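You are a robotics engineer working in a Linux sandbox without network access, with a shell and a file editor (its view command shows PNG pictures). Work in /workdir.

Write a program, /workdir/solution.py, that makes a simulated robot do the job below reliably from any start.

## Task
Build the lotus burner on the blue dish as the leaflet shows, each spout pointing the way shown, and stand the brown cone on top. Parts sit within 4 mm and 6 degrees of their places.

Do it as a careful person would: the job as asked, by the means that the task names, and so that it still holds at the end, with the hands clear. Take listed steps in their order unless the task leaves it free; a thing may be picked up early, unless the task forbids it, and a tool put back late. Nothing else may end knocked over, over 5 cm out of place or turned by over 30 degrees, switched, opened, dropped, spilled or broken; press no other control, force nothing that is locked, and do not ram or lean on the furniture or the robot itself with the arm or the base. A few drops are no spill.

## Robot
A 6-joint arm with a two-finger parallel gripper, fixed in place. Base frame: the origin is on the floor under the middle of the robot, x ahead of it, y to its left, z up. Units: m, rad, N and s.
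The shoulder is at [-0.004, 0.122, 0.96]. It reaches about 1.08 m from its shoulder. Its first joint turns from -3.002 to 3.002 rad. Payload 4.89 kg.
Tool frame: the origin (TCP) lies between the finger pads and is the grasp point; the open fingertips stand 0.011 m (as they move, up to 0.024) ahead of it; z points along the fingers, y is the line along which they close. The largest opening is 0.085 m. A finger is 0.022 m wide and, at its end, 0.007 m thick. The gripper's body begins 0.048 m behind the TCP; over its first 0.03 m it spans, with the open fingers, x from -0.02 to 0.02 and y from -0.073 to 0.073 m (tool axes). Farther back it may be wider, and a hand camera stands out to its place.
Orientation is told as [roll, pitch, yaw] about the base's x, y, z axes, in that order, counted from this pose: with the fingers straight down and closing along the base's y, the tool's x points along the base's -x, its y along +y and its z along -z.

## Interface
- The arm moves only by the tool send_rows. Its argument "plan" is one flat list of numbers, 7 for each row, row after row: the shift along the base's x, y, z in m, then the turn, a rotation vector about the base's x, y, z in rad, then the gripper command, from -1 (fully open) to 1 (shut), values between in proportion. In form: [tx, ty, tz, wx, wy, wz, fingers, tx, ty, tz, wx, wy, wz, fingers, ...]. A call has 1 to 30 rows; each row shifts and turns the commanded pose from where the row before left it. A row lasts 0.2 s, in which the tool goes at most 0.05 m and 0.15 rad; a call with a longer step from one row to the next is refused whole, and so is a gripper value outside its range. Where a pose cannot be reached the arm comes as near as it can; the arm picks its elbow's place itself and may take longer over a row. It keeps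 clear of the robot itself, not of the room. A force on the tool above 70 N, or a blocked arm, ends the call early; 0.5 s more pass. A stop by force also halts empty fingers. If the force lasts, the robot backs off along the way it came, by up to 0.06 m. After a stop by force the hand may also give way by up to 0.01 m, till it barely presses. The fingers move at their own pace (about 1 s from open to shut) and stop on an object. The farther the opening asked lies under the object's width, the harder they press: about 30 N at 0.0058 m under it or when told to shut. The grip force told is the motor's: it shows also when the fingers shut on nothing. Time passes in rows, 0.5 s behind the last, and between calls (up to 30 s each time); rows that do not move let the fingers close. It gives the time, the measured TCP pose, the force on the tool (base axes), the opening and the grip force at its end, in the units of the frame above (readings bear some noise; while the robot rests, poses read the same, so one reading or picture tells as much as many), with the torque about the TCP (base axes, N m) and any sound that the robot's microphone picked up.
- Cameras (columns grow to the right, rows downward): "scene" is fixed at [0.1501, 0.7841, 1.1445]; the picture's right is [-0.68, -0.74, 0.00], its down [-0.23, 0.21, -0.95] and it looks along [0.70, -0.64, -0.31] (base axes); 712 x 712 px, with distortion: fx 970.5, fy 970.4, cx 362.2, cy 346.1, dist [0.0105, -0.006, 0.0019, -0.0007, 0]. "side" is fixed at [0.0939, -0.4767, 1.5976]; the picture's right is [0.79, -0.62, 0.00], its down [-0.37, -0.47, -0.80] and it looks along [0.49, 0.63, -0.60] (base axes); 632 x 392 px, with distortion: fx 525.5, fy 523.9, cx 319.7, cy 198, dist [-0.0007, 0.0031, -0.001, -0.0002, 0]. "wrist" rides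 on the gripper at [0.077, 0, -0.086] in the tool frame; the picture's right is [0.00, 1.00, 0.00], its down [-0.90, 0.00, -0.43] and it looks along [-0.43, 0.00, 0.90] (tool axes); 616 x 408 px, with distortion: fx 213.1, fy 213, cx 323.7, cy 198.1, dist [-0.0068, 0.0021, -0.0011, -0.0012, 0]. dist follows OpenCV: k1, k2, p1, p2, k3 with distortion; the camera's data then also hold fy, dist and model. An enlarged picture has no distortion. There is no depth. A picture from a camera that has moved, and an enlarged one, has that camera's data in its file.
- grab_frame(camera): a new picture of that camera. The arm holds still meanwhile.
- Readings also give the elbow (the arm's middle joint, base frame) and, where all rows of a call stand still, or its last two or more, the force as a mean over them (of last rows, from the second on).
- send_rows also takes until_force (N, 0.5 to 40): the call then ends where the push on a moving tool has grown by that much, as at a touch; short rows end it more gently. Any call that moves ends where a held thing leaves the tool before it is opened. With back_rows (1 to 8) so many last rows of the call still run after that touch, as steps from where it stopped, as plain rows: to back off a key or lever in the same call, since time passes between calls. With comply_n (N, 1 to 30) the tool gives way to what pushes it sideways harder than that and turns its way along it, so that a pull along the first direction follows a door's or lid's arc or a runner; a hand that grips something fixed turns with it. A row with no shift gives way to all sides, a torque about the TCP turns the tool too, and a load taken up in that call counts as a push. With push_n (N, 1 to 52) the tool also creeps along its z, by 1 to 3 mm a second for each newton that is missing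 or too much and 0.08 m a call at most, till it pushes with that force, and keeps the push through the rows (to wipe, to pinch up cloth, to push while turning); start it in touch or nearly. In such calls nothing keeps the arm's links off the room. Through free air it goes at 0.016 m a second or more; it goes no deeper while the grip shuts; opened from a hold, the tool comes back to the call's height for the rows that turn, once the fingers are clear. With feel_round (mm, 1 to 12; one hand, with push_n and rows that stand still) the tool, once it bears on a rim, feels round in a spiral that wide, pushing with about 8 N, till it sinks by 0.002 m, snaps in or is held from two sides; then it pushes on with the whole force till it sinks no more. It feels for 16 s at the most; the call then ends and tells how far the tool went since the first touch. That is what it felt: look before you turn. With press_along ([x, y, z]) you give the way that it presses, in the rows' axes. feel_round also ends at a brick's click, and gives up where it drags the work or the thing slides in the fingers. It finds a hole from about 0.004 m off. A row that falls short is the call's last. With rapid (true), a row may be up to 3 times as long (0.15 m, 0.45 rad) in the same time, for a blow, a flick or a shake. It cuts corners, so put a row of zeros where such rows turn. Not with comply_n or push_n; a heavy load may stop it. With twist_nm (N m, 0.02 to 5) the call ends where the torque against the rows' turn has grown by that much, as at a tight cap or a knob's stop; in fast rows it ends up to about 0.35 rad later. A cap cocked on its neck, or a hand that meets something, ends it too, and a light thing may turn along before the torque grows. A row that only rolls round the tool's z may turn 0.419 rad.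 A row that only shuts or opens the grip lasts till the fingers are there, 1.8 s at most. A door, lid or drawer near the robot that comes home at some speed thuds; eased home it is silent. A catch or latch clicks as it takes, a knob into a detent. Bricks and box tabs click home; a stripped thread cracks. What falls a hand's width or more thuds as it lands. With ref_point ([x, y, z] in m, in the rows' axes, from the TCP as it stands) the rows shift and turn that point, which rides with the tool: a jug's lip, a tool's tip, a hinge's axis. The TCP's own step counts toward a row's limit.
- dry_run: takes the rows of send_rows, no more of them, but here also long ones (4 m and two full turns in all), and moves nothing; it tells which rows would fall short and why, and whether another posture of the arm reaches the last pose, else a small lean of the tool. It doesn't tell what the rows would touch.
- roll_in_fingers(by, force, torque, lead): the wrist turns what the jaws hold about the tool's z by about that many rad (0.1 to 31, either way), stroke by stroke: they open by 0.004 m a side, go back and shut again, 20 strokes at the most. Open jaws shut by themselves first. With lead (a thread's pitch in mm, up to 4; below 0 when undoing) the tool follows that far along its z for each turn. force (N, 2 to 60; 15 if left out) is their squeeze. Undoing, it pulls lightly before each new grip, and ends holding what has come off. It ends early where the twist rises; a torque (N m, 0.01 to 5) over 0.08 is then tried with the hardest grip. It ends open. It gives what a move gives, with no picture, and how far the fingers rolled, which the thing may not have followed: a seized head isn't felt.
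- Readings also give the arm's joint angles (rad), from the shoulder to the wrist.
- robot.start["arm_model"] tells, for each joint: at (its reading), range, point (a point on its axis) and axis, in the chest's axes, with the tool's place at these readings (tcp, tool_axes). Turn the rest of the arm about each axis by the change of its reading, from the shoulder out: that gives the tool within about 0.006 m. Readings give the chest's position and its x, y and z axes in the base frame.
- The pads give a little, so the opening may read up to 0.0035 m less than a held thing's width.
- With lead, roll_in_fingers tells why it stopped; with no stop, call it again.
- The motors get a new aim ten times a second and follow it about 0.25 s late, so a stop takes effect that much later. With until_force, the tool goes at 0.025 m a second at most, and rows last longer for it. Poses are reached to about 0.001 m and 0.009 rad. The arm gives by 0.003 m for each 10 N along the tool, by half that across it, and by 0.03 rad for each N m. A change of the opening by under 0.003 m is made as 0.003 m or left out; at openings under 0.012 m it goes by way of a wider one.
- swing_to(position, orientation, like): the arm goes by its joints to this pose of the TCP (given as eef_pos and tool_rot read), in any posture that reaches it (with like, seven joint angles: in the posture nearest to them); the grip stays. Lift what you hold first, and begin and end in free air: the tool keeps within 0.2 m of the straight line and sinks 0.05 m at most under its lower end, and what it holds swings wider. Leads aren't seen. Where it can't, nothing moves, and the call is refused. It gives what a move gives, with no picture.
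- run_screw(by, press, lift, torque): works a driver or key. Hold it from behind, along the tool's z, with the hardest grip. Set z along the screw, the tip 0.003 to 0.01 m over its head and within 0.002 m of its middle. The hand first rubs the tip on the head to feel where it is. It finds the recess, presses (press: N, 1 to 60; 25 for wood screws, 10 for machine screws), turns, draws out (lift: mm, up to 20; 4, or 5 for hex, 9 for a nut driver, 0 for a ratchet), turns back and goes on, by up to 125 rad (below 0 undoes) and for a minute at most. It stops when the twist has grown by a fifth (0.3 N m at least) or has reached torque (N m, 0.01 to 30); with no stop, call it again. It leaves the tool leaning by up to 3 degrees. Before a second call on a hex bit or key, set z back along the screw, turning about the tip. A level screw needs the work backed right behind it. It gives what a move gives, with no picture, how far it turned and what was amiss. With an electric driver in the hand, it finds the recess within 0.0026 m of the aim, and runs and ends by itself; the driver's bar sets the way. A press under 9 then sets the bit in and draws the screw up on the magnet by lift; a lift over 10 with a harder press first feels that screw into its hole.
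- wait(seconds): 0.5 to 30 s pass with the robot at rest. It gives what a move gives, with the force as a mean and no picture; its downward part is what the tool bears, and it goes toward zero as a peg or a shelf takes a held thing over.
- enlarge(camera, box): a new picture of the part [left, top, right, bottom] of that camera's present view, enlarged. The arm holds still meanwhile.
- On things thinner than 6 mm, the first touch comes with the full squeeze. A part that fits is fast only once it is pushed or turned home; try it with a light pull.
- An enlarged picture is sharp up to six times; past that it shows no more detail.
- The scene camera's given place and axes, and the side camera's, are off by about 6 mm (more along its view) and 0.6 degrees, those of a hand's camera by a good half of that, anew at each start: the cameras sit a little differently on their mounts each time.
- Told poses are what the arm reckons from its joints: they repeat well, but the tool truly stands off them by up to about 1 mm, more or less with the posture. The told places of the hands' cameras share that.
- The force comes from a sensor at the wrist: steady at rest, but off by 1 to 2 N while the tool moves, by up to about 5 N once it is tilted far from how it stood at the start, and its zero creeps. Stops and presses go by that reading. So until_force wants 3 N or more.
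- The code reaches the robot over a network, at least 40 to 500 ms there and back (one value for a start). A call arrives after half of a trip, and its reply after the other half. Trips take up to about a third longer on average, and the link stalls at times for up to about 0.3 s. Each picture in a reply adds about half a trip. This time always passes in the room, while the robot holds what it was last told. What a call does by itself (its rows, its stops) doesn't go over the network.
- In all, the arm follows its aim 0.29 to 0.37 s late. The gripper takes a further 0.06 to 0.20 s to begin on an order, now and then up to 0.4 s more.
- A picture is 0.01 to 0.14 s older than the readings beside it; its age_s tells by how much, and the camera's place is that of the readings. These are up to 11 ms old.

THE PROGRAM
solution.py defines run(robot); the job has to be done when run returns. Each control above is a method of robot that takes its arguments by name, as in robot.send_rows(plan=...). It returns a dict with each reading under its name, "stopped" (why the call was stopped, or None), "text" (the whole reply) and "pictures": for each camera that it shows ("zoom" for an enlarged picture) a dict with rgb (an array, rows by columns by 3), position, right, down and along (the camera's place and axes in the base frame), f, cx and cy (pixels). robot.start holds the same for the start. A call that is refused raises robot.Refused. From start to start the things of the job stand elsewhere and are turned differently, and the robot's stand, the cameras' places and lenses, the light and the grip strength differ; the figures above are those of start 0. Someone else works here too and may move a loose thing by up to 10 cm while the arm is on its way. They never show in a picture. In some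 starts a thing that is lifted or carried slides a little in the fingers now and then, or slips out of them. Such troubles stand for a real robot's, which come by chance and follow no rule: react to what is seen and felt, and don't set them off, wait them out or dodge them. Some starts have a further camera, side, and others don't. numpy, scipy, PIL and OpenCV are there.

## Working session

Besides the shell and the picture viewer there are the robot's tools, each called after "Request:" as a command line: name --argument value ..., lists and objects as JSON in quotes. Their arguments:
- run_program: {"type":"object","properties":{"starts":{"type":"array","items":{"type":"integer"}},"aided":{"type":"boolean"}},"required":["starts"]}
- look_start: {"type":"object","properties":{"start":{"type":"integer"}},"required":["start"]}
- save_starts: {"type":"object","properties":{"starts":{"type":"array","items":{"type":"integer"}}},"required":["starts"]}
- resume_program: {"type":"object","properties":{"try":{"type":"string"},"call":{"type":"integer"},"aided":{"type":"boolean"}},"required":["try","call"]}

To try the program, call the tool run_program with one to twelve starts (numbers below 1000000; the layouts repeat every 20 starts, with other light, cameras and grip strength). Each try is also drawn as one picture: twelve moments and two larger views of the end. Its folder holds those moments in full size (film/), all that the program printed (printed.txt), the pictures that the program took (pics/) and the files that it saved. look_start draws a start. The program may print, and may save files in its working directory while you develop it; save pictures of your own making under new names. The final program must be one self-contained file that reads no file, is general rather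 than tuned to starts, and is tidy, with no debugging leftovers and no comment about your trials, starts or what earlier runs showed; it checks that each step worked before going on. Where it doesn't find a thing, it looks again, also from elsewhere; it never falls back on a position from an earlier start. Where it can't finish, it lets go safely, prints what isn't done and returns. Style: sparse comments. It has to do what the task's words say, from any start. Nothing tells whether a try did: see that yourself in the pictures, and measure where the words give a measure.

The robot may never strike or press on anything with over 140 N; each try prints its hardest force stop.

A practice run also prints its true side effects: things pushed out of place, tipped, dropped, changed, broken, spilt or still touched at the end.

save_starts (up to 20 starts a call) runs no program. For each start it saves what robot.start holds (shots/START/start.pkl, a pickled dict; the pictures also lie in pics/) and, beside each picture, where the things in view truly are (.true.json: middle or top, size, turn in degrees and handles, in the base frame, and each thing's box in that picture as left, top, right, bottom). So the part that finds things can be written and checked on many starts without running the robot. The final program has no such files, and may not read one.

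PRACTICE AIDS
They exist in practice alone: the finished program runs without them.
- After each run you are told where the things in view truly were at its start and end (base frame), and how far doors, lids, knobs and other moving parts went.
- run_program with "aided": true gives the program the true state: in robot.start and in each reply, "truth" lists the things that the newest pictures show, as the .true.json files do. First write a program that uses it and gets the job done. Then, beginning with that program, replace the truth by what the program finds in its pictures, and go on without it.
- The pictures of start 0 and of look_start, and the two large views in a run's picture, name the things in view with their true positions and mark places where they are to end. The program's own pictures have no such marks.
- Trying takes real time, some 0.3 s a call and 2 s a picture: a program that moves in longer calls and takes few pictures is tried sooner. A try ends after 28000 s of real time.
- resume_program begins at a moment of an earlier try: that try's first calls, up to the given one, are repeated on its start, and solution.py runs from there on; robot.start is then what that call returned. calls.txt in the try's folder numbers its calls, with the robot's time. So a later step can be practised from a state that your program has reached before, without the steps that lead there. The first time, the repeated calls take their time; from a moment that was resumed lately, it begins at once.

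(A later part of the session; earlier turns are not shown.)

Request:
run_program --starts '[7312,7313,7314,7315,7316,7317,7318,7319,7300,7301]' --aided false

```text
start 7312: the program ran to its end; ended at 474 s after 291 calls; force stops 0; side effects: none; picture: runs/027_start7312/film.png
truly, at the start (base frame, m): short brass stem middle [0.739, 0.33, 0.763], turned 142.0 degrees; green leaf bowl middle [0.584, -0.02, 0.755], turned 41.0 degrees; medium brass stem middle [0.671, 0.375, 0.781], turned 90.0 degrees; yellow leaf bowl middle [0.741, 0.042, 0.755], turned -87.0 degrees; long brass stem middle [0.716, 0.375, 0.799], turned 90.0 degrees; pink leaf bowl middle [0.553, 0.293, 0.755], turned -2.0 degrees; brown smoke-fall cone middle [0.642, 0.331, 0.761], turned 93.0 degrees; blue pond dish middle [0.705, 0.21, 0.754], turned -90.0 degrees
truly, at the end (base frame, m): short brass stem middle [0.695, 0.206, 0.772], turned 140.0 degrees; green leaf bowl middle [0.69, 0.208, 0.796], turned 162.0 degrees; medium brass stem middle [0.734, 0.18, 0.79], turned 89.0 degrees; yellow leaf bowl middle [0.729, 0.183, 0.832], turned 146.0 degrees; long brass stem middle [0.739, 0.227, 0.808], turned 89.0 degrees; pink leaf bowl middle [0.739, 0.221, 0.868], turned -96.0 degrees; brown smoke-fall cone middle [0.74, 0.226, 0.892], turned 92.0 degrees; blue pond dish middle [0.705, 0.21, 0.754], turned -90.0 degrees; burner leaflet middle [0.907, 0.214, 0.873], turned -91.0 degrees
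truly, parts that move: sampler box lid flap turns from 90 (shut) to 0 (open) degrees: 0 at the start, 0 to 0 on the way, 0 at the end; sampler box lid turns from 90 (shut) to 0 (open) degrees: 0 at the start, 0 to 0 on the way, 0 at the end; sampler box left lid wing turns from 90 (shut) to 0 (open) degrees: 0 at the start, 0 to 0 on the way, 0 at the end; sampler box right lid wing turns from 90 (shut) to 0 (open) degrees: 0 at the start, 0 to 0 on the way, 0 at the end; sampler box back wall turns from 90 (shut) to 0 (open) degrees: -0 at the start, -0 to -0 on the way, -0 at the end; sampler box left back ear turns from 90 (shut) to 0 (open) degrees: 0 at the start, 0 to 0 on the way, 0 at the end; sampler box right back ear turns from 90 (shut) to 0 (open) degrees: 0 at the start, 0 to 0 on the way, 0 at the end
The burner is built.

start 7313: the program ran to its end; ended at 428 s after 295 calls; force stops 0; side effects: none; picture: runs/027_start7313/film.png
truly, at the start (base frame, m): short brass stem middle [0.648, 0.12, 0.763], turned -154.0 degrees; green leaf bowl middle [0.642, -0.178, 0.755], turned 57.0 degrees; medium brass stem middle [0.727, 0.256, 0.781], turned 88.0 degrees; yellow leaf bowl middle [0.616, 0.231, 0.755], turned -128.0 degrees; long brass stem middle [0.771, 0.255, 0.799], turned 88.0 degrees; pink leaf bowl middle [0.789, -0.096, 0.755], turned -113.0 degrees; brown smoke-fall cone middle [0.612, -0.011, 0.761], turned 62.0 degrees; blue pond dish middle [0.756, 0.09, 0.754], turned -92.0 degrees
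truly, at the end (base frame, m): short brass stem middle [0.745, 0.086, 0.772], turned -157.0 degrees; green leaf bowl middle [0.74, 0.088, 0.796], turned 160.0 degrees; medium brass stem middle [0.783, 0.059, 0.79], turned 86.0 degrees; yellow leaf bowl middle [0.779, 0.062, 0.832], turned 144.0 degrees; long brass stem middle [0.79, 0.106, 0.808], turned 86.0 degrees; pink leaf bowl middle [0.789, 0.1, 0.868], turned -99.0 degrees; brown smoke-fall cone middle [0.79, 0.106, 0.892], turned 60.0 degrees; blue pond dish middle [0.756, 0.09, 0.754], turned -92.0 degrees; burner leaflet middle [0.966, 0.082, 0.873], turned -92.0 degrees
truly, parts that move: sampler box lid flap turns from 90 (shut) to 0 (open) degrees: 0 at the start, 0 to 0 on the way, 0 at the end; sampler box lid turns from 90 (shut) to 0 (open) degrees: 0 at the start, 0 to 0 on the way, 0 at the end; sampler box left lid wing turns from 90 (shut) to 0 (open) degrees: 0 at the start, 0 to 0 on the way, 0 at the end; sampler box right lid wing turns from 90 (shut) to 0 (open) degrees: 0 at the start, 0 to 0 on the way, 0 at the end; sampler box back wall turns from 90 (shut) to 0 (open) degrees: -0 at the start, -0 to -0 on the way, -0 at the end; sampler box left back ear turns from 90 (shut) to 0 (open) degrees: 0 at the start, 0 to 0 on the way, 0 at the end; sampler box right back ear turns from 90 (shut) to 0 (open) degrees: 0 at the start, 0 to 0 on the way, 0 at the end; sampler box left side turns from 90 (shut) to 0 (open) degrees: 0 at the start, 0 to 0 on the way, 0 at the end
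The burner is built.

start 7314: the program ran to its end; ended at 446 s after 287 calls; force stops 0; side effects: none; picture: runs/027_start7314/film.png
truly, at the start (base frame, m): short brass stem middle [0.493, 0.459, 0.763], turned 155.0 degrees; green leaf bowl middle [0.525, -0.005, 0.755], turned -26.0 degrees; medium brass stem middle [0.606, 0.433, 0.781], turned 95.0 degrees; yellow leaf bowl middle [0.795, 0.005, 0.755], turned -36.0 degrees; long brass stem middle [0.65, 0.437, 0.799], turned 95.0 degrees; pink leaf bowl middle [0.615, 0.118, 0.755], turned 120.0 degrees; brown smoke-fall cone middle [0.531, 0.17, 0.761], turned 166.0 degrees
truly, at the end (base frame, m): short brass stem middle [0.645, 0.267, 0.772], turned 154.0 degrees; green leaf bowl middle [0.64, 0.268, 0.796], turned 167.0 degrees; medium brass stem middle [0.686, 0.244, 0.79], turned 96.0 degrees; yellow leaf bowl middle [0.681, 0.247, 0.832], turned 152.0 degrees; long brass stem middle [0.687, 0.291, 0.808], turned 95.0 degrees; pink leaf bowl middle [0.687, 0.286, 0.868], turned -91.0 degrees; brown smoke-fall cone middle [0.688, 0.292, 0.892], turned 166.0 degrees; blue pond dish middle [0.655, 0.272, 0.754], turned -85.0 degrees; burner leaflet middle [0.852, 0.289, 0.873], turned -85.0 degrees
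truly, parts that move: sampler box lid flap turns from 90 (shut) to 0 (open) degrees: 0 at the start, 0 to 0 on the way, 0 at the end; sampler box left lid wing turns from 90 (shut) to 0 (open) degrees: 0 at the start, 0 to 0 on the way, 0 at the end; sampler box lid turns from 90 (shut) to 0 (open) degrees: 0 at the start, 0 to 0 on the way, 0 at the end; sampler box right lid wing turns from 90 (shut) to 0 (open) degrees: 0 at the start, 0 to 0 on the way, 0 at the end; sampler box back wall turns from 90 (shut) to 0 (open) degrees: -0 at the start, -0 to -0 on the way, -0 at the end; sampler box left back ear turns from 90 (shut) to 0 (open) degrees: 0 at the start, 0 to 0 on the way, 0 at the end; sampler box right back ear turns from 90 (shut) to 0 (open) degrees: 0 at the start, 0 to 0 on the way, 0 at the end; sampler box left side turns from 90 (shut) to 0 (open) degrees: 0 at the start, 0 to 0 on the way, 0 at the end
The burner is built.

start 7315: the program ran to its end; ended at 489 s after 277 calls; force stops 0; side effects: none; picture: runs/027_start7315/film.png
truly, at the start (base frame, m): short brass stem middle [0.6, 0.082, 0.763], turned -170.0 degrees; green leaf bowl middle [0.501, 0.218, 0.755], turned -21.0 degrees; medium brass stem middle [0.617, 0.372, 0.781], turned 91.0 degrees; yellow leaf bowl middle [0.543, 0.008, 0.755], turned -58.0 degrees; long brass stem middle [0.662, 0.373, 0.799], turned 91.0 degrees; pink leaf bowl middle [0.634, -0.032, 0.755], turned -47.0 degrees; brown smoke-fall cone middle [0.64, 0.324, 0.761], turned 132.0 degrees
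truly, at the end (base frame, m): short brass stem middle [0.646, 0.203, 0.772], turned -169.0 degrees; green leaf bowl middle [0.641, 0.205, 0.796], turned 164.0 degrees; medium brass stem middle [0.686, 0.178, 0.79], turned 93.0 degrees; yellow leaf bowl middle [0.681, 0.181, 0.832], turned 148.0 degrees; long brass stem middle [0.69, 0.226, 0.808], turned 93.0 degrees; pink leaf bowl middle [0.689, 0.22, 0.868], turned -95.0 degrees; brown smoke-fall cone middle [0.69, 0.227, 0.892], turned 133.0 degrees; blue pond dish middle [0.656, 0.208, 0.754], turned -89.0 degrees; burner leaflet middle [0.864, 0.213, 0.873], turned -89.0 degrees
truly, parts that move: sampler box lid flap turns from 90 (shut) to 0 (open) degrees: 0 at the start, 0 to 0 on the way, 0 at the end; sampler box lid turns from 90 (shut) to 0 (open) degrees: 0 at the start, 0 to 0 on the way, 0 at the end; sampler box left lid wing turns from 90 (shut) to 0 (open) degrees: 0 at the start, 0 to 0 on the way, 0 at the end; sampler box right lid wing turns from 90 (shut) to 0 (open) degrees: 0 at the start, 0 to 0 on the way, 0 at the end; sampler box back wall turns from 90 (shut) to 0 (open) degrees: -0 at the start, -0 to -0 on the way, -0 at the end; sampler box left back ear turns from 90 (shut) to 0 (open) degrees: 0 at the start, 0 to 0 on the way, 0 at the end; sampler box right back ear turns from 90 (shut) to 0 (open) degrees: 0 at the start, 0 to 0 on the way, 0 at the end
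The burner is built.

start 7316: the program ran to its end; ended at 431 s after 288 calls; force stops 0; side effects: none; picture: runs/027_start7316/film.png
truly, at the start (base frame, m): short brass stem middle [0.506, 0.404, 0.763], turned 95.0 degrees; green leaf bowl middle [0.652, -0.011, 0.755], turned 106.0 degrees; medium brass stem middle [0.64, 0.408, 0.781], turned 93.0 degrees; yellow leaf bowl middle [0.615, 0.096, 0.755], turned -96.0 degrees; long brass stem middle [0.685, 0.41, 0.799], turned 93.0 degrees; pink leaf bowl middle [0.745, 0.101, 0.755], turned -109.0 degrees; brown smoke-fall cone middle [0.531, 0.353, 0.761], turned 17.0 degrees; blue pond dish middle [0.685, 0.245, 0.754], turned -87.0 degrees; sampler box lid flap middle [0.682, -0.129, 0.741], turned to 0.0 degrees (shut 90.0, open 0.0); burner leaflet middle [0.894, 0.233, 0.873], turned -86.0 degrees
truly, at the end (base frame, m): short brass stem middle [0.675, 0.241, 0.772], turned 94.0 degrees; green leaf bowl middle [0.67, 0.242, 0.796], turned 166.0 degrees; medium brass stem middle [0.715, 0.217, 0.79], turned 92.0 degrees; yellow leaf bowl middle [0.711, 0.22, 0.832], turned 150.0 degrees; long brass stem middle [0.718, 0.264, 0.808], turned 102.0 degrees; pink leaf bowl middle [0.717, 0.258, 0.868], turned -93.0 degrees; brown smoke-fall cone middle [0.717, 0.265, 0.892], turned 15.0 degrees; blue pond dish middle [0.685, 0.245, 0.754], turned -87.0 degrees; burner leaflet middle [0.894, 0.233, 0.873], turned -86.0 degrees
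truly, parts that move: sampler box lid flap turns from 90 (shut) to 0 (open) degrees: 0 at the start, 0 to 0 on the way, 0 at the end; sampler box left lid wing turns from 90 (shut) to 0 (open) degrees: 0 at the start, 0 to 0 on the way, 0 at the end; sampler box lid turns from 90 (shut) to 0 (open) degrees: 0 at the start, 0 to 0 on the way, 0 at the end; sampler box right lid wing turns from 90 (shut) to 0 (open) degrees: 0 at the start, 0 to 0 on the way, 0 at the end; sampler box back wall turns from 90 (shut) to 0 (open) degrees: -0 at the start, -0 to -0 on the way, -0 at the end; sampler box left back ear turns from 90 (shut) to 0 (open) degrees: 0 at the start, 0 to 0 on the way, 0 at the end; sampler box right back ear turns from 90 (shut) to 0 (open) degrees: 0 at the start, 0 to 0 on the way, 0 at the end
The burner is built.

start 7317: the program ran to its end; ended at 532 s after 296 calls; force stops 0; side effects: none; picture: runs/027_start7317/film.png
truly, at the start (base frame, m): short brass stem middle [0.567, 0.167, 0.763], turned 171.0 degrees; green leaf bowl middle [0.637, 0.048, 0.755], turned 5.0 degrees; medium brass stem middle [0.691, 0.356, 0.781], turned 88.0 degrees; yellow leaf bowl middle [0.611, -0.053, 0.755], turned 23.0 degrees; long brass stem middle [0.736, 0.355, 0.799], turned 88.0 degrees; pink leaf bowl middle [0.737, -0.03, 0.755], turned -12.0 degrees; brown smoke-fall cone middle [0.752, 0.308, 0.761], turned -28.0 degrees
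truly, at the end (base frame, m): short brass stem middle [0.71, 0.187, 0.772], turned 169.0 degrees; green leaf bowl middle [0.705, 0.188, 0.796], turned 160.0 degrees; medium brass stem middle [0.748, 0.159, 0.79], turned 90.0 degrees; yellow leaf bowl middle [0.743, 0.162, 0.832], turned 145.0 degrees; long brass stem middle [0.754, 0.206, 0.808], turned 86.0 degrees; pink leaf bowl middle [0.754, 0.2, 0.868], turned -98.0 degrees; brown smoke-fall cone middle [0.755, 0.205, 0.892], turned -30.0 degrees; blue pond dish middle [0.72, 0.19, 0.754], turned -92.0 degrees; burner leaflet middle [0.922, 0.116, 0.873], turned -93.0 degrees
truly, parts that move: sampler box lid flap turns from 90 (shut) to 0 (open) degrees: 0 at the start, 0 to 0 on the way, 0 at the end; sampler box lid turns from 90 (shut) to 0 (open) degrees: 0 at the start, 0 to 0 on the way, 0 at the end; sampler box left lid wing turns from 90 (shut) to 0 (open) degrees: 0 at the start, 0 to 0 on the way, 0 at the end; sampler box right lid wing turns from 90 (shut) to 0 (open) degrees: 0 at the start, 0 to 0 on the way, 0 at the end; sampler box back wall turns from 90 (shut) to 0 (open) degrees: -0 at the start, -0 to -0 on the way, -0 at the end; sampler box right back ear turns from 90 (shut) to 0 (open) degrees: 0 at the start, 0 to 0 on the way, 0 at the end; sampler box left back ear turns from 90 (shut) to 0 (open) degrees: 0 at the start, 0 to 0 on the way, 0 at the end
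The burner is built.

start 7318: the program ran to its end; ended at 420 s after 279 calls; force stops 0; side effects: none; picture: runs/027_start7318/film.png
truly, at the start (base frame, m): short brass stem middle [0.732, 0.294, 0.763], turned 1.0 degrees; green leaf bowl middle [0.708, -0.096, 0.755], turned 167.0 degrees; medium brass stem middle [0.749, 0.349, 0.781], turned 90.0 degrees; yellow leaf bowl middle [0.714, 0.021, 0.755], turned 93.0 degrees; long brass stem middle [0.794, 0.349, 0.799], turned 90.0 degrees; pink leaf bowl middle [0.649, 0.12, 0.755], turned 157.0 degrees; brown smoke-fall cone middle [0.655, 0.231, 0.761], turned 119.0 degrees; blue pond dish middle [0.785, 0.184, 0.754], turned -90.0 degrees
truly, at the end (base frame, m): short brass stem middle [0.775, 0.18, 0.772], turned 1.0 degrees; green leaf bowl middle [0.769, 0.182, 0.796], turned 162.0 degrees; medium brass stem middle [0.814, 0.155, 0.79], turned 91.0 degrees; yellow leaf bowl middle [0.81, 0.158, 0.832], turned 147.0 degrees; long brass stem middle [0.819, 0.202, 0.808], turned 92.0 degrees; pink leaf bowl middle [0.818, 0.196, 0.868], turned -95.0 degrees; brown smoke-fall cone middle [0.819, 0.203, 0.892], turned 119.0 degrees; blue pond dish middle [0.785, 0.185, 0.754], turned -90.0 degrees; burner leaflet middle [0.995, 0.185, 0.873], turned -90.0 degrees
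truly, parts that move: sampler box lid flap turns from 90 (shut) to 0 (open) degrees: 0 at the start, 0 to 0 on the way, 0 at the end; sampler box lid turns from 90 (shut) to 0 (open) degrees: 0 at the start, 0 to 0 on the way, 0 at the end; sampler box left lid wing turns from 90 (shut) to 0 (open) degrees: 0 at the start, 0 to 0 on the way, 0 at the end; sampler box right lid wing turns from 90 (shut) to 0 (open) degrees: 0 at the start, 0 to 0 on the way, 0 at the end; sampler box back wall turns from 90 (shut) to 0 (open) degrees: -0 at the start, -0 to -0 on the way, -0 at the end; sampler box left back ear turns from 90 (shut) to 0 (open) degrees: 0 at the start, 0 to 0 on the way, 0 at the end; sampler box right back ear turns from 90 (shut) to 0 (open) degrees: 0 at the start, 0 to 0 on the way, 0 at the end
The burner is built.

start 7319: the program ran to its end; ended at 405 s after 277 calls; force stops 0; side effects: none; picture: runs/027_start7319/film.png
truly, at the start (base frame, m): short brass stem middle [0.659, 0.378, 0.763], turned 115.0 degrees; green leaf bowl middle [0.897, -0.028, 0.755], turned -105.0 degrees; medium brass stem middle [0.762, 0.437, 0.781], turned 89.0 degrees; yellow leaf bowl middle [0.615, 0.316, 0.755], turned -105.0 degrees; long brass stem middle [0.807, 0.436, 0.799], turned 89.0 degrees; pink leaf bowl middle [0.702, 0.081, 0.755], turned 45.0 degrees; brown smoke-fall cone middle [0.789, 0.393, 0.761], turned 56.0 degrees
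truly, at the end (base frame, m): short brass stem middle [0.785, 0.268, 0.772], turned 115.0 degrees; green leaf bowl middle [0.78, 0.269, 0.796], turned 162.0 degrees; medium brass stem middle [0.824, 0.241, 0.79], turned 89.0 degrees; yellow leaf bowl middle [0.82, 0.244, 0.832], turned 146.0 degrees; long brass stem middle [0.829, 0.288, 0.808], turned 89.0 degrees; pink leaf bowl middle [0.829, 0.283, 0.868], turned -97.0 degrees; brown smoke-fall cone middle [0.829, 0.288, 0.892], turned 55.0 degrees; blue pond dish middle [0.795, 0.271, 0.754], turned -91.0 degrees; burner leaflet middle [1.008, 0.262, 0.873], turned -90.0 degrees
truly, parts that move: sampler box lid flap turns from 90 (shut) to 0 (open) degrees: 0 at the start, 0 to 0 on the way, 0 at the end; sampler box lid turns from 90 (shut) to 0 (open) degrees: 0 at the start, 0 to 0 on the way, 0 at the end; sampler box left lid wing turns from 90 (shut) to 0 (open) degrees: 0 at the start, 0 to 0 on the way, 0 at the end; sampler box right lid wing turns from 90 (shut) to 0 (open) degrees: 0 at the start, 0 to 0 on the way, 0 at the end; sampler box back wall turns from 90 (shut) to 0 (open) degrees: -0 at the start, -0 to -0 on the way, -0 at the end; sampler box left back ear turns from 90 (shut) to 0 (open) degrees: 0 at the start, 0 to 0 on the way, 0 at the end; sampler box right back ear turns from 90 (shut) to 0 (open) degrees: 0 at the start, 0 to 0 on the way, 0 at the end
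The burner is built.

start 7300: the program ran to its end; ended at 421 s after 285 calls; force stops 0; side effects: none; picture: runs/027_start7300/film.png
truly, at the start (base frame, m): short brass stem middle [0.741, 0.377, 0.763], turned -13.0 degrees; green leaf bowl middle [0.603, 0.093, 0.755], turned 48.0 degrees; medium brass stem middle [0.688, 0.421, 0.781], turned 91.0 degrees; yellow leaf bowl middle [0.776, 0.047, 0.755], turned 23.0 degrees; long brass stem middle [0.733, 0.422, 0.799], turned 91.0 degrees; pink leaf bowl middle [0.581, 0.299, 0.755], turned 59.0 degrees; brown smoke-fall cone middle [0.808, 0.447, 0.761], turned 93.0 degrees; sampler box lid flap middle [0.708, -0.117, 0.741], turned to 0.0 degrees (shut 90.0, open 0.0); sampler box left lid wing middle [0.608, -0.217, 0.741], turned to 0.0 degrees (shut 90.0, open 0.0); sampler box lid middle [0.709, -0.218, 0.741], turned to 0.0 degrees (shut 90.0, open 0.0); blue pond dish middle [0.726, 0.257, 0.754], turned -89.0 degrees; sampler box right lid wing middle [0.81, -0.213, 0.741], turned to 0.0 degrees (shut 90.0, open 0.0); sampler box left back ear middle [0.601, -0.327, 0.741], turned to 0.0 degrees (shut 90.0, open 0.0); sampler box back wall middle [0.711, -0.324, 0.741], turned to -0.0 degrees (shut 90.0, open 0.0)
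truly, at the end (base frame, m): short brass stem middle [0.716, 0.252, 0.772], turned -12.0 degrees; green leaf bowl middle [0.711, 0.254, 0.796], turned 163.0 degrees; medium brass stem middle [0.755, 0.227, 0.79], turned 92.0 degrees; yellow leaf bowl middle [0.751, 0.231, 0.832], turned 148.0 degrees; long brass stem middle [0.76, 0.274, 0.808], turned 93.0 degrees; pink leaf bowl middle [0.759, 0.269, 0.868], turned -95.0 degrees; brown smoke-fall cone middle [0.76, 0.274, 0.892], turned 94.0 degrees; blue pond dish middle [0.726, 0.257, 0.754], turned -89.0 degrees; burner leaflet middle [0.936, 0.261, 0.873], turned -89.0 degrees
truly, parts that move: sampler box lid flap turns from 90 (shut) to 0 (open) degrees: 0 at the start, 0 to 0 on the way, 0 at the end; sampler box left lid wing turns from 90 (shut) to 0 (open) degrees: 0 at the start, 0 to 0 on the way, 0 at the end; sampler box lid turns from 90 (shut) to 0 (open) degrees: 0 at the start, 0 to 0 on the way, 0 at the end; sampler box right lid wing turns from 90 (shut) to 0 (open) degrees: 0 at the start, 0 to 0 on the way, 0 at the end; sampler box left back ear turns from 90 (shut) to 0 (open) degrees: 0 at the start, 0 to 0 on the way, 0 at the end; sampler box back wall turns from 90 (shut) to 0 (open) degrees: -0 at the start, -0 to -0 on the way, -0 at the end; sampler box right back ear turns from 90 (shut) to 0 (open) degrees: 0 at the start, 0 to 0 on the way, 0 at the end
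The burner is built.

start 7301: the program ran to its end; ended at 420 s after 281 calls; force stops 0; side effects: none; picture: runs/027_start7301/film.png
truly, at the start (base frame, m): short brass stem middle [0.556, 0.368, 0.763], turned -69.0 degrees; green leaf bowl middle [0.551, 0.267, 0.755], turned 62.0 degrees; medium brass stem middle [0.644, 0.463, 0.781], turned 95.0 degrees; yellow leaf bowl middle [0.572, 0.05, 0.755], turned -30.0 degrees; long brass stem middle [0.688, 0.466, 0.799], turned 95.0 degrees; pink leaf bowl middle [0.735, 0.13, 0.755], turned 89.0 degrees; brown smoke-fall cone middle [0.629, 0.42, 0.761], turned -28.0 degrees; blue pond dish middle [0.692, 0.301, 0.754], turned -85.0 degrees
truly, at the end (base frame, m): short brass stem middle [0.682, 0.296, 0.772], turned -69.0 degrees; green leaf bowl middle [0.677, 0.298, 0.796], turned 167.0 degrees; medium brass stem middle [0.723, 0.274, 0.79], turned 95.0 degrees; yellow leaf bowl middle [0.718, 0.276, 0.832], turned 151.0 degrees; long brass stem middle [0.724, 0.321, 0.808], turned 94.0 degrees; pink leaf bowl middle [0.724, 0.315, 0.868], turned -91.0 degrees; brown smoke-fall cone middle [0.724, 0.32, 0.892], turned -28.0 degrees; blue pond dish middle [0.692, 0.301, 0.754], turned -85.0 degrees; burner leaflet middle [0.906, 0.279, 0.873], turned -84.0 degrees
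truly, parts that move: sampler box lid flap turns from 90 (shut) to 0 (open) degrees: 0 at the start, 0 to 0 on the way, 0 at the end; sampler box left lid wing turns from 90 (shut) to 0 (open) degrees: 0 at the start, 0 to 0 on the way, 0 at the end; sampler box lid turns from 90 (shut) to 0 (open) degrees: 0 at the start, 0 to 0 on the way, 0 at the end; sampler box right lid wing turns from 90 (shut) to 0 (open) degrees: 0 at the start, 0 to 0 on the way, 0 at the end; sampler box back wall turns from 90 (shut) to 0 (open) degrees: -0 at the start, -0 to -0 on the way, -0 at the end; sampler box left back ear turns from 90 (shut) to 0 (open) degrees: 0 at the start, 0 to 0 on the way, 0 at the end; sampler box right back ear turns from 90 (shut) to 0 (open) degrees: 0 at the start, 0 to 0 on the way, 0 at the end
The burner is built.
```

Request:
run_program --starts '[48302,48303,48304,48305,48306,48307,48308,48309,48310,48311]' --aided false

```text
start 48302: the program ran to its end; ended at 509 s after 334 calls; force stops 0; side effects: none; picture: runs/028_start48302/film.png
truly, at the start (base frame, m): short brass stem middle [0.785, 0.338, 0.763], turned -92.0 degrees; green leaf bowl middle [0.655, 0.176, 0.755], turned -115.0 degrees; medium brass stem middle [0.759, 0.394, 0.781], turned 90.0 degrees; yellow leaf bowl middle [0.73, 0.07, 0.755], turned 70.0 degrees; long brass stem middle [0.804, 0.394, 0.799], turned 90.0 degrees; pink leaf bowl middle [0.655, 0.301, 0.755], turned -142.0 degrees; brown smoke-fall cone middle [0.747, 0.346, 0.761], turned 32.0 degrees
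truly, at the end (base frame, m): short brass stem middle [0.785, 0.225, 0.772], turned -93.0 degrees; green leaf bowl middle [0.78, 0.227, 0.796], turned 162.0 degrees; medium brass stem middle [0.824, 0.199, 0.79], turned 90.0 degrees; yellow leaf bowl middle [0.819, 0.202, 0.832], turned 147.0 degrees; long brass stem middle [0.829, 0.246, 0.808], turned 91.0 degrees; pink leaf bowl middle [0.829, 0.24, 0.868], turned -95.0 degrees; brown smoke-fall cone middle [0.829, 0.246, 0.892], turned 32.0 degrees; blue pond dish middle [0.795, 0.229, 0.754], turned -90.0 degrees; burner leaflet middle [1.006, 0.23, 0.873], turned -90.0 degrees
truly, parts that move: sampler box lid flap turns from 90 (shut) to 0 (open) degrees: 0 at the start, 0 to 0 on the way, 0 at the end; sampler box lid turns from 90 (shut) to 0 (open) degrees: 0 at the start, 0 to 0 on the way, 0 at the end; sampler box left lid wing turns from 90 (shut) to 0 (open) degrees: 0 at the start, 0 to 0 on the way, 0 at the end; sampler box right lid wing turns from 90 (shut) to 0 (open) degrees: 0 at the start, 0 to 0 on the way, 0 at the end; sampler box back wall turns from 90 (shut) to 0 (open) degrees: -0 at the start, -0 to -0 on the way, -0 at the end; sampler box left back ear turns from 90 (shut) to 0 (open) degrees: 0 at the start, 0 to 0 on the way, 0 at the end; sampler box right back ear turns from 90 (shut) to 0 (open) degrees: 0 at the start, 0 to 0 on the way, 0 at the end
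the pink bowl has other neighbours than before
the pink bowl slid in the fingers and was set back
The burner is built.

start 48303: the program ran to its end; ended at 531 s after 275 calls; force stops 0; side effects: none; picture: runs/028_start48303/film.png
truly, at the start (base frame, m): short brass stem middle [0.711, 0.283, 0.763], turned 96.0 degrees; green leaf bowl middle [0.569, 0.011, 0.755], turned -38.0 degrees; medium brass stem middle [0.658, 0.336, 0.781], turned 93.0 degrees; yellow leaf bowl middle [0.653, -0.077, 0.755], turned -175.0 degrees; long brass stem middle [0.703, 0.338, 0.799], turned 93.0 degrees; pink leaf bowl middle [0.758, -0.087, 0.755], turned 180.0 degrees; brown smoke-fall cone middle [0.555, 0.242, 0.761], turned 61.0 degrees; blue pond dish middle [0.701, 0.173, 0.754], turned -87.0 degrees; burner leaflet middle [0.902, 0.188, 0.873], turned -88.0 degrees
truly, at the end (base frame, m): short brass stem middle [0.691, 0.168, 0.772], turned 93.0 degrees; green leaf bowl middle [0.685, 0.17, 0.796], turned 165.0 degrees; medium brass stem middle [0.731, 0.144, 0.79], turned 90.0 degrees; yellow leaf bowl middle [0.727, 0.147, 0.832], turned 149.0 degrees; long brass stem middle [0.734, 0.191, 0.808], turned 90.0 degrees; pink leaf bowl middle [0.734, 0.186, 0.868], turned -93.0 degrees; brown smoke-fall cone middle [0.734, 0.192, 0.892], turned 58.0 degrees; blue pond dish middle [0.701, 0.173, 0.754], turned -87.0 degrees; burner leaflet middle [0.902, 0.188, 0.873], turned -88.0 degrees
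truly, parts that move: sampler box lid flap turns from 90 (shut) to 0 (open) degrees: 0 at the start, 0 to 0 on the way, 0 at the end; sampler box lid turns from 90 (shut) to 0 (open) degrees: 0 at the start, 0 to 0 on the way, 0 at the end; sampler box left lid wing turns from 90 (shut) to 0 (open) degrees: 0 at the start, 0 to 0 on the way, 0 at the end; sampler box right lid wing turns from 90 (shut) to 0 (open) degrees: 0 at the start, 0 to 0 on the way, 0 at the end; sampler box back wall turns from 90 (shut) to 0 (open) degrees: -0 at the start, -0 to -0 on the way, -0 at the end; sampler box left back ear turns from 90 (shut) to 0 (open) degrees: 0 at the start, 0 to 0 on the way, 0 at the end; sampler box right back ear turns from 90 (shut) to 0 (open) degrees: 0 at the start, 0 to 0 on the way, 0 at the end
The burner is built.

start 48304: the program ran to its end; ended at 446 s after 266 calls; force stops 0; side effects: none; picture: runs/028_start48304/film.png
truly, at the start (base frame, m): short brass stem middle [0.481, 0.236, 0.763], turned -135.0 degrees; green leaf bowl middle [0.632, 0.039, 0.755], turned -89.0 degrees; medium brass stem middle [0.617, 0.392, 0.781], turned 92.0 degrees; yellow leaf bowl middle [0.767, -0.051, 0.755], turned -119.0 degrees; long brass stem middle [0.662, 0.394, 0.799], turned 92.0 degrees; pink leaf bowl middle [0.546, 0.076, 0.755], turned 62.0 degrees; brown smoke-fall cone middle [0.622, 0.427, 0.761], turned 25.0 degrees; blue pond dish middle [0.659, 0.229, 0.754], turned -88.0 degrees; burner leaflet middle [0.87, 0.238, 0.873], turned -88.0 degrees; sampler box lid flap middle [0.651, -0.145, 0.741], turned to 0.0 degrees (shut 90.0, open 0.0)
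truly, at the end (base frame, m): short brass stem middle [0.65, 0.225, 0.772], turned -138.0 degrees; green leaf bowl middle [0.644, 0.226, 0.796], turned 165.0 degrees; medium brass stem middle [0.69, 0.2, 0.79], turned 95.0 degrees; yellow leaf bowl middle [0.685, 0.203, 0.832], turned 149.0 degrees; long brass stem middle [0.693, 0.247, 0.808], turned 95.0 degrees; pink leaf bowl middle [0.692, 0.242, 0.868], turned -94.0 degrees; brown smoke-fall cone middle [0.692, 0.247, 0.892], turned 36.0 degrees; blue pond dish middle [0.659, 0.229, 0.754], turned -88.0 degrees; burner leaflet middle [0.87, 0.238, 0.873], turned -88.0 degrees
truly, parts that move: sampler box lid flap turns from 90 (shut) to 0 (open) degrees: 0 at the start, 0 to 0 on the way, 0 at the end; sampler box lid turns from 90 (shut) to 0 (open) degrees: 0 at the start, 0 to 0 on the way, 0 at the end; sampler box left lid wing turns from 90 (shut) to 0 (open) degrees: 0 at the start, 0 to 0 on the way, 0 at the end; sampler box right lid wing turns from 90 (shut) to 0 (open) degrees: 0 at the start, 0 to 0 on the way, 0 at the end; sampler box back wall turns from 90 (shut) to 0 (open) degrees: -0 at the start, -0 to -0 on the way, -0 at the end; sampler box left back ear turns from 90 (shut) to 0 (open) degrees: 0 at the start, 0 to 0 on the way, 0 at the end; sampler box right back ear turns from 90 (shut) to 0 (open) degrees: 0 at the start, 0 to 0 on the way, 0 at the end
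The burner is built.

start 48305: the program ran to its end; ended at 411 s after 279 calls; force stops 0; side effects: none; picture: runs/028_start48305/film.png
truly, at the start (base frame, m): short brass stem middle [0.847, 0.255, 0.763], turned 7.0 degrees; green leaf bowl middle [0.671, 0.005, 0.755], turned 113.0 degrees; medium brass stem middle [0.789, 0.307, 0.781], turned 88.0 degrees; yellow leaf bowl middle [0.775, 0.002, 0.755], turned -77.0 degrees; long brass stem middle [0.834, 0.305, 0.799], turned 88.0 degrees; pink leaf bowl middle [0.792, -0.138, 0.755], turned 159.0 degrees; brown smoke-fall cone middle [0.697, 0.099, 0.761], turned -57.0 degrees
truly, at the end (base frame, m): short brass stem middle [0.809, 0.137, 0.772], turned -11.0 degrees; green leaf bowl middle [0.803, 0.139, 0.796], turned 161.0 degrees; medium brass stem middle [0.847, 0.11, 0.79], turned 86.0 degrees; yellow leaf bowl middle [0.842, 0.113, 0.832], turned 145.0 degrees; long brass stem middle [0.853, 0.157, 0.808], turned 87.0 degrees; pink leaf bowl middle [0.852, 0.151, 0.868], turned -98.0 degrees; brown smoke-fall cone middle [0.852, 0.157, 0.892], turned -59.0 degrees; blue pond dish middle [0.818, 0.141, 0.754], turned -92.0 degrees; burner leaflet middle [1.029, 0.134, 0.873], turned -92.0 degrees
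truly, parts that move: sampler box lid flap turns from 90 (shut) to 0 (open) degrees: 0 at the start, 0 to 0 on the way, 0 at the end; sampler box lid turns from 90 (shut) to 0 (open) degrees: 0 at the start, 0 to 0 on the way, 0 at the end; sampler box left lid wing turns from 90 (shut) to 0 (open) degrees: 0 at the start, 0 to 0 on the way, 0 at the end; sampler box right lid wing turns from 90 (shut) to 0 (open) degrees: 0 at the start, 0 to 0 on the way, 0 at the end; sampler box back wall turns from 90 (shut) to 0 (open) degrees: -0 at the start, -0 to -0 on the way, -0 at the end; sampler box left back ear turns from 90 (shut) to 0 (open) degrees: 0 at the start, 0 to 0 on the way, 0 at the end; sampler box right back ear turns from 90 (shut) to 0 (open) degrees: 0 at the start, 0 to 0 on the way, 0 at the end
The burner is built.

start 48306: the program ran to its end; ended at 482 s after 313 calls; force stops 0; side effects: none; picture: runs/028_start48306/film.png
truly, at the start (base frame, m): short brass stem middle [0.88, 0.15, 0.763], turned 64.0 degrees; green leaf bowl middle [0.825, -0.252, 0.755], turned 168.0 degrees; medium brass stem middle [0.766, 0.178, 0.781], turned 84.0 degrees; yellow leaf bowl middle [0.72, -0.15, 0.755], turned 163.0 degrees; long brass stem middle [0.811, 0.174, 0.799], turned 84.0 degrees; pink leaf bowl middle [0.608, -0.173, 0.755], turned 108.0 degrees; brown smoke-fall cone middle [0.788, 0.125, 0.761], turned 92.0 degrees
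truly, at the end (base frame, m): short brass stem middle [0.774, 0.008, 0.772], turned 64.0 degrees; green leaf bowl middle [0.769, 0.01, 0.796], turned 156.0 degrees; medium brass stem middle [0.81, -0.022, 0.79], turned 84.0 degrees; yellow leaf bowl middle [0.806, -0.019, 0.832], turned 141.0 degrees; long brass stem middle [0.82, 0.024, 0.808], turned 84.0 degrees; pink leaf bowl middle [0.818, 0.019, 0.868], turned -102.0 degrees; brown smoke-fall cone middle [0.82, 0.023, 0.892], turned 91.0 degrees; blue pond dish middle [0.784, 0.011, 0.754], turned -96.0 degrees; burner leaflet middle [0.994, -0.01, 0.873], turned -96.0 degrees
truly, parts that move: sampler box lid flap turns from 90 (shut) to 0 (open) degrees: 0 at the start, 0 to 0 on the way, 0 at the end; sampler box lid turns from 90 (shut) to 0 (open) degrees: 0 at the start, 0 to 0 on the way, 0 at the end; sampler box left lid wing turns from 90 (shut) to 0 (open) degrees: 0 at the start, 0 to 0 on the way, 0 at the end; sampler box right lid wing turns from 90 (shut) to 0 (open) degrees: 0 at the start, 0 to 0 on the way, 0 at the end; sampler box back wall turns from 90 (shut) to 0 (open) degrees: -0 at the start, -0 to -0 on the way, -0 at the end; sampler box left back ear turns from 90 (shut) to 0 (open) degrees: 0 at the start, 0 to 0 on the way, 0 at the end; sampler box right back ear turns from 90 (shut) to 0 (open) degrees: 0 at the start, 0 to 0 on the way, 0 at the end
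the green bowl is not where it was
The burner is built.

start 48307: the program ran to its end; ended at 419 s after 286 calls; force stops 0; side effects: none; picture: runs/028_start48307/film.png
truly, at the start (base frame, m): short brass stem middle [0.609, 0.326, 0.763], turned 40.0 degrees; green leaf bowl middle [0.712, 0.098, 0.755], turned 110.0 degrees; medium brass stem middle [0.745, 0.445, 0.781], turned 95.0 degrees; yellow leaf bowl middle [0.813, 0.092, 0.755], turned -155.0 degrees; long brass stem middle [0.79, 0.449, 0.799], turned 95.0 degrees; pink leaf bowl middle [0.647, 0.222, 0.755], turned -58.0 degrees; brown smoke-fall cone middle [0.612, 0.462, 0.761], turned -15.0 degrees
truly, at the end (base frame, m): short brass stem middle [0.786, 0.279, 0.772], turned 40.0 degrees; green leaf bowl middle [0.78, 0.28, 0.796], turned 167.0 degrees; medium brass stem middle [0.827, 0.257, 0.79], turned 96.0 degrees; yellow leaf bowl middle [0.822, 0.26, 0.832], turned 152.0 degrees; long brass stem middle [0.827, 0.304, 0.808], turned 96.0 degrees; pink leaf bowl middle [0.827, 0.299, 0.868], turned -90.0 degrees; brown smoke-fall cone middle [0.827, 0.305, 0.892], turned -14.0 degrees; blue pond dish middle [0.795, 0.284, 0.754], turned -85.0 degrees; burner leaflet middle [1.005, 0.303, 0.873], turned -85.0 degrees
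truly, parts that move: sampler box lid flap turns from 90 (shut) to 0 (open) degrees: 0 at the start, 0 to 0 on the way, 0 at the end; sampler box left lid wing turns from 90 (shut) to 0 (open) degrees: 0 at the start, 0 to 0 on the way, 0 at the end; sampler box lid turns from 90 (shut) to 0 (open) degrees: 0 at the start, 0 to 0 on the way, 0 at the end; sampler box right lid wing turns from 90 (shut) to 0 (open) degrees: 0 at the start, 0 to 0 on the way, 0 at the end; sampler box back wall turns from 90 (shut) to 0 (open) degrees: -0 at the start, -0 to -0 on the way, -0 at the end; sampler box left back ear turns from 90 (shut) to 0 (open) degrees: 0 at the start, 0 to 0 on the way, 0 at the end; sampler box right back ear turns from 90 (shut) to 0 (open) degrees: 0 at the start, 0 to 0 on the way, 0 at the end
The burner is built.

start 48308: the program ran to its end; ended at 501 s after 279 calls; force stops 0; side effects: none; picture: runs/028_start48308/film.png
truly, at the start (base frame, m): short brass stem middle [0.834, 0.343, 0.763], turned 81.0 degrees; green leaf bowl middle [0.647, 0.01, 0.755], turned -80.0 degrees; medium brass stem middle [0.757, 0.331, 0.781], turned 85.0 degrees; yellow leaf bowl middle [0.628, -0.079, 0.755], turned 163.0 degrees; long brass stem middle [0.802, 0.328, 0.799], turned 85.0 degrees; pink leaf bowl middle [0.755, 0.016, 0.755], turned 11.0 degrees; brown smoke-fall cone middle [0.842, 0.279, 0.761], turned -171.0 degrees; blue pond dish middle [0.778, 0.164, 0.754], turned -95.0 degrees
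truly, at the end (base frame, m): short brass stem middle [0.768, 0.161, 0.772], turned 84.0 degrees; green leaf bowl middle [0.763, 0.163, 0.796], turned 157.0 degrees; medium brass stem middle [0.805, 0.132, 0.79], turned 85.0 degrees; yellow leaf bowl middle [0.8, 0.136, 0.832], turned 141.0 degrees; long brass stem middle [0.813, 0.179, 0.808], turned 86.0 degrees; pink leaf bowl middle [0.812, 0.173, 0.868], turned -101.0 degrees; brown smoke-fall cone middle [0.813, 0.178, 0.892], turned -171.0 degrees; blue pond dish middle [0.778, 0.164, 0.754], turned -95.0 degrees; burner leaflet middle [0.985, 0.106, 0.873], turned -96.0 degrees
truly, parts that move: sampler box lid flap turns from 90 (shut) to 0 (open) degrees: 0 at the start, 0 to 0 on the way, 0 at the end; sampler box lid turns from 90 (shut) to 0 (open) degrees: 0 at the start, 0 to 0 on the way, 0 at the end; sampler box left lid wing turns from 90 (shut) to 0 (open) degrees: 0 at the start, 0 to 0 on the way, 0 at the end; sampler box right lid wing turns from 90 (shut) to 0 (open) degrees: 0 at the start, 0 to 0 on the way, 0 at the end; sampler box back wall turns from 90 (shut) to 0 (open) degrees: -0 at the start, -0 to -0 on the way, -0 at the end; sampler box left back ear turns from 90 (shut) to 0 (open) degrees: 0 at the start, 0 to 0 on the way, 0 at the end; sampler box right back ear turns from 90 (shut) to 0 (open) degrees: 0 at the start, 0 to 0 on the way, 0 at the end
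The burner is built.

start 48309: the program ran to its end; ended at 391 s after 281 calls; force stops 0; side effects: none; picture: runs/028_start48309/film.png
truly, at the start (base frame, m): short brass stem middle [0.656, 0.39, 0.763], turned -163.0 degrees; green leaf bowl middle [0.67, 0.184, 0.755], turned 99.0 degrees; medium brass stem middle [0.781, 0.42, 0.781], turned 90.0 degrees; yellow leaf bowl middle [0.698, 0.09, 0.755], turned -172.0 degrees; long brass stem middle [0.826, 0.42, 0.799], turned 90.0 degrees; pink leaf bowl middle [0.792, 0.085, 0.755], turned -169.0 degrees; brown smoke-fall cone middle [0.661, 0.428, 0.761], turned 2.0 degrees; sampler box left lid wing middle [0.69, -0.216, 0.741], turned to 0.0 degrees (shut 90.0, open 0.0); sampler box lid flap middle [0.791, -0.118, 0.741], turned to 0.0 degrees (shut 90.0, open 0.0); sampler box lid middle [0.792, -0.219, 0.741], turned to 0.0 degrees (shut 90.0, open 0.0); sampler box left back ear middle [0.681, -0.326, 0.741], turned to 0.0 degrees (shut 90.0, open 0.0); sampler box back wall middle [0.792, -0.325, 0.741], turned to -0.0 degrees (shut 90.0, open 0.0)
truly, at the end (base frame, m): short brass stem middle [0.806, 0.251, 0.772], turned -162.0 degrees; green leaf bowl middle [0.801, 0.253, 0.796], turned 162.0 degrees; medium brass stem middle [0.845, 0.225, 0.79], turned 90.0 degrees; yellow leaf bowl middle [0.841, 0.228, 0.832], turned 147.0 degrees; long brass stem middle [0.85, 0.272, 0.808], turned 91.0 degrees; pink leaf bowl middle [0.849, 0.267, 0.868], turned -96.0 degrees; brown smoke-fall cone middle [0.849, 0.272, 0.892], turned 2.0 degrees; blue pond dish middle [0.816, 0.255, 0.754], turned -90.0 degrees; burner leaflet middle [1.032, 0.225, 0.873], turned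 -91.0 degrees
truly, parts that move: sampler box left lid wing turns from 90 (shut) to 0 (open) degrees: 0 at the start, 0 to 0 on the way, 0 at the end; sampler box lid flap turns from 90 (shut) to 0 (open) degrees: 0 at the start, 0 to 0 on the way, 0 at the end; sampler box lid turns from 90 (shut) to 0 (open) degrees: 0 at the start, 0 to 0 on the way, 0 at the end; sampler box left back ear turns from 90 (shut) to 0 (open) degrees: 0 at the start, 0 to 0 on the way, 0 at the end; sampler box back wall turns from 90 (shut) to 0 (open) degrees: -0 at the start, -0 to -0 on the way, -0 at the end; sampler box right lid wing turns from 90 (shut) to 0 (open) degrees: 0 at the start, 0 to 0 on the way, 0 at the end; sampler box right back ear turns from 90 (shut) to 0 (open) degrees: 0 at the start, 0 to 0 on the way, 0 at the end
The burner is built.

start 48310: the program ran to its end; ended at 453 s after 292 calls; force stops 0; side effects: none; picture: runs/028_start48310/film.png
truly, at the start (base frame, m): short brass stem middle [0.604, 0.214, 0.763], turned 78.0 degrees; green leaf bowl middle [0.826, 0.068, 0.755], turned 11.0 degrees; medium brass stem middle [0.718, 0.479, 0.781], turned 95.0 degrees; yellow leaf bowl middle [0.697, 0.115, 0.755], turned -61.0 degrees; long brass stem middle [0.762, 0.483, 0.799], turned 95.0 degrees; pink leaf bowl middle [0.833, 0.153, 0.755], turned -120.0 degrees; brown smoke-fall cone middle [0.658, 0.272, 0.761], turned -168.0 degrees
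truly, at the end (base frame, m): short brass stem middle [0.758, 0.312, 0.772], turned 78.0 degrees; green leaf bowl middle [0.753, 0.314, 0.796], turned 168.0 degrees; medium brass stem middle [0.8, 0.29, 0.79], turned 96.0 degrees; yellow leaf bowl middle [0.795, 0.293, 0.832], turned 152.0 degrees; long brass stem middle [0.8, 0.338, 0.808], turned 96.0 degrees; pink leaf bowl middle [0.8, 0.332, 0.868], turned -90.0 degrees; brown smoke-fall cone middle [0.8, 0.338, 0.892], turned -167.0 degrees; blue pond dish middle [0.768, 0.318, 0.754], turned -85.0 degrees; burner leaflet middle [0.971, 0.276, 0.873], turned -84.0 degrees
truly, parts that move: sampler box lid flap turns from 90 (shut) to 0 (open) degrees: 0 at the start, 0 to 0 on the way, 0 at the end; sampler box left lid wing turns from 90 (shut) to 0 (open) degrees: 0 at the start, 0 to 0 on the way, 0 at the end; sampler box lid turns from 90 (shut) to 0 (open) degrees: 0 at the start, 0 to 0 on the way, 0 at the end; sampler box right lid wing turns from 90 (shut) to 0 (open) degrees: 0 at the start, 0 to 0 on the way, 0 at the end; sampler box back wall turns from 90 (shut) to 0 (open) degrees: -0 at the start, -0 to -0 on the way, -0 at the end; sampler box left back ear turns from 90 (shut) to 0 (open) degrees: 0 at the start, 0 to 0 on the way, 0 at the end; sampler box right back ear turns from 90 (shut) to 0 (open) degrees: 0 at the start, 0 to 0 on the way, 0 at the end
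The burner is built.

start 48311: the program ran to its end; ended at 580 s after 338 calls; force stops 0; side effects: none; picture: runs/028_start48311/film.png
truly, at the start (base frame, m): short brass stem middle [0.582, 0.134, 0.763], turned -53.0 degrees; green leaf bowl middle [0.648, 0.037, 0.755], turned 62.0 degrees; medium brass stem middle [0.69, 0.352, 0.781], turned 90.0 degrees; yellow leaf bowl middle [0.712, -0.075, 0.755], turned -84.0 degrees; long brass stem middle [0.735, 0.352, 0.799], turned 90.0 degrees; pink leaf bowl middle [0.609, 0.313, 0.755], turned -172.0 degrees; brown smoke-fall cone middle [0.561, 0.186, 0.761], turned -150.0 degrees; blue pond dish middle [0.726, 0.187, 0.754], turned -90.0 degrees; burner leaflet middle [0.937, 0.181, 0.873], turned -90.0 degrees
truly, at the end (base frame, m): short brass stem middle [0.716, 0.183, 0.772], turned -54.0 degrees; green leaf bowl middle [0.711, 0.184, 0.796], turned 162.0 degrees; medium brass stem middle [0.755, 0.157, 0.79], turned 92.0 degrees; yellow leaf bowl middle [0.751, 0.159, 0.832], turned 147.0 degrees; long brass stem middle [0.76, 0.204, 0.808], turned 92.0 degrees; pink leaf bowl middle [0.76, 0.198, 0.868], turned -96.0 degrees; brown smoke-fall cone middle [0.76, 0.203, 0.892], turned -157.0 degrees; blue pond dish middle [0.726, 0.187, 0.754], turned -90.0 degrees; burner leaflet middle [0.937, 0.181, 0.873], turned -90.0 degrees
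truly, parts that move: sampler box lid flap turns from 90 (shut) to 0 (open) degrees: 0 at the start, 0 to 0 on the way, 0 at the end; sampler box lid turns from 90 (shut) to 0 (open) degrees: 0 at the start, 0 to 0 on the way, 0 at the end; sampler box left lid wing turns from 90 (shut) to 0 (open) degrees: 0 at the start, 0 to 0 on the way, 0 at the end; sampler box right lid wing turns from 90 (shut) to 0 (open) degrees: 0 at the start, 0 to 0 on the way, 0 at the end; sampler box back wall turns from 90 (shut) to 0 (open) degrees: -0 at the start, -0 to -0 on the way, -0 at the end; sampler box left back ear turns from 90 (shut) to 0 (open) degrees: 0 at the start, 0 to 0 on the way, 0 at the end; sampler box right back ear turns from 90 (shut) to 0 (open) degrees: 0 at the start, 0 to 0 on the way, 0 at the end; sampler box left side turns from 90 (shut) to 0 (open) degrees: 0 at the start, 0 to 0 on the way, 0 at the end
not found: short stem
The burner is built.
```

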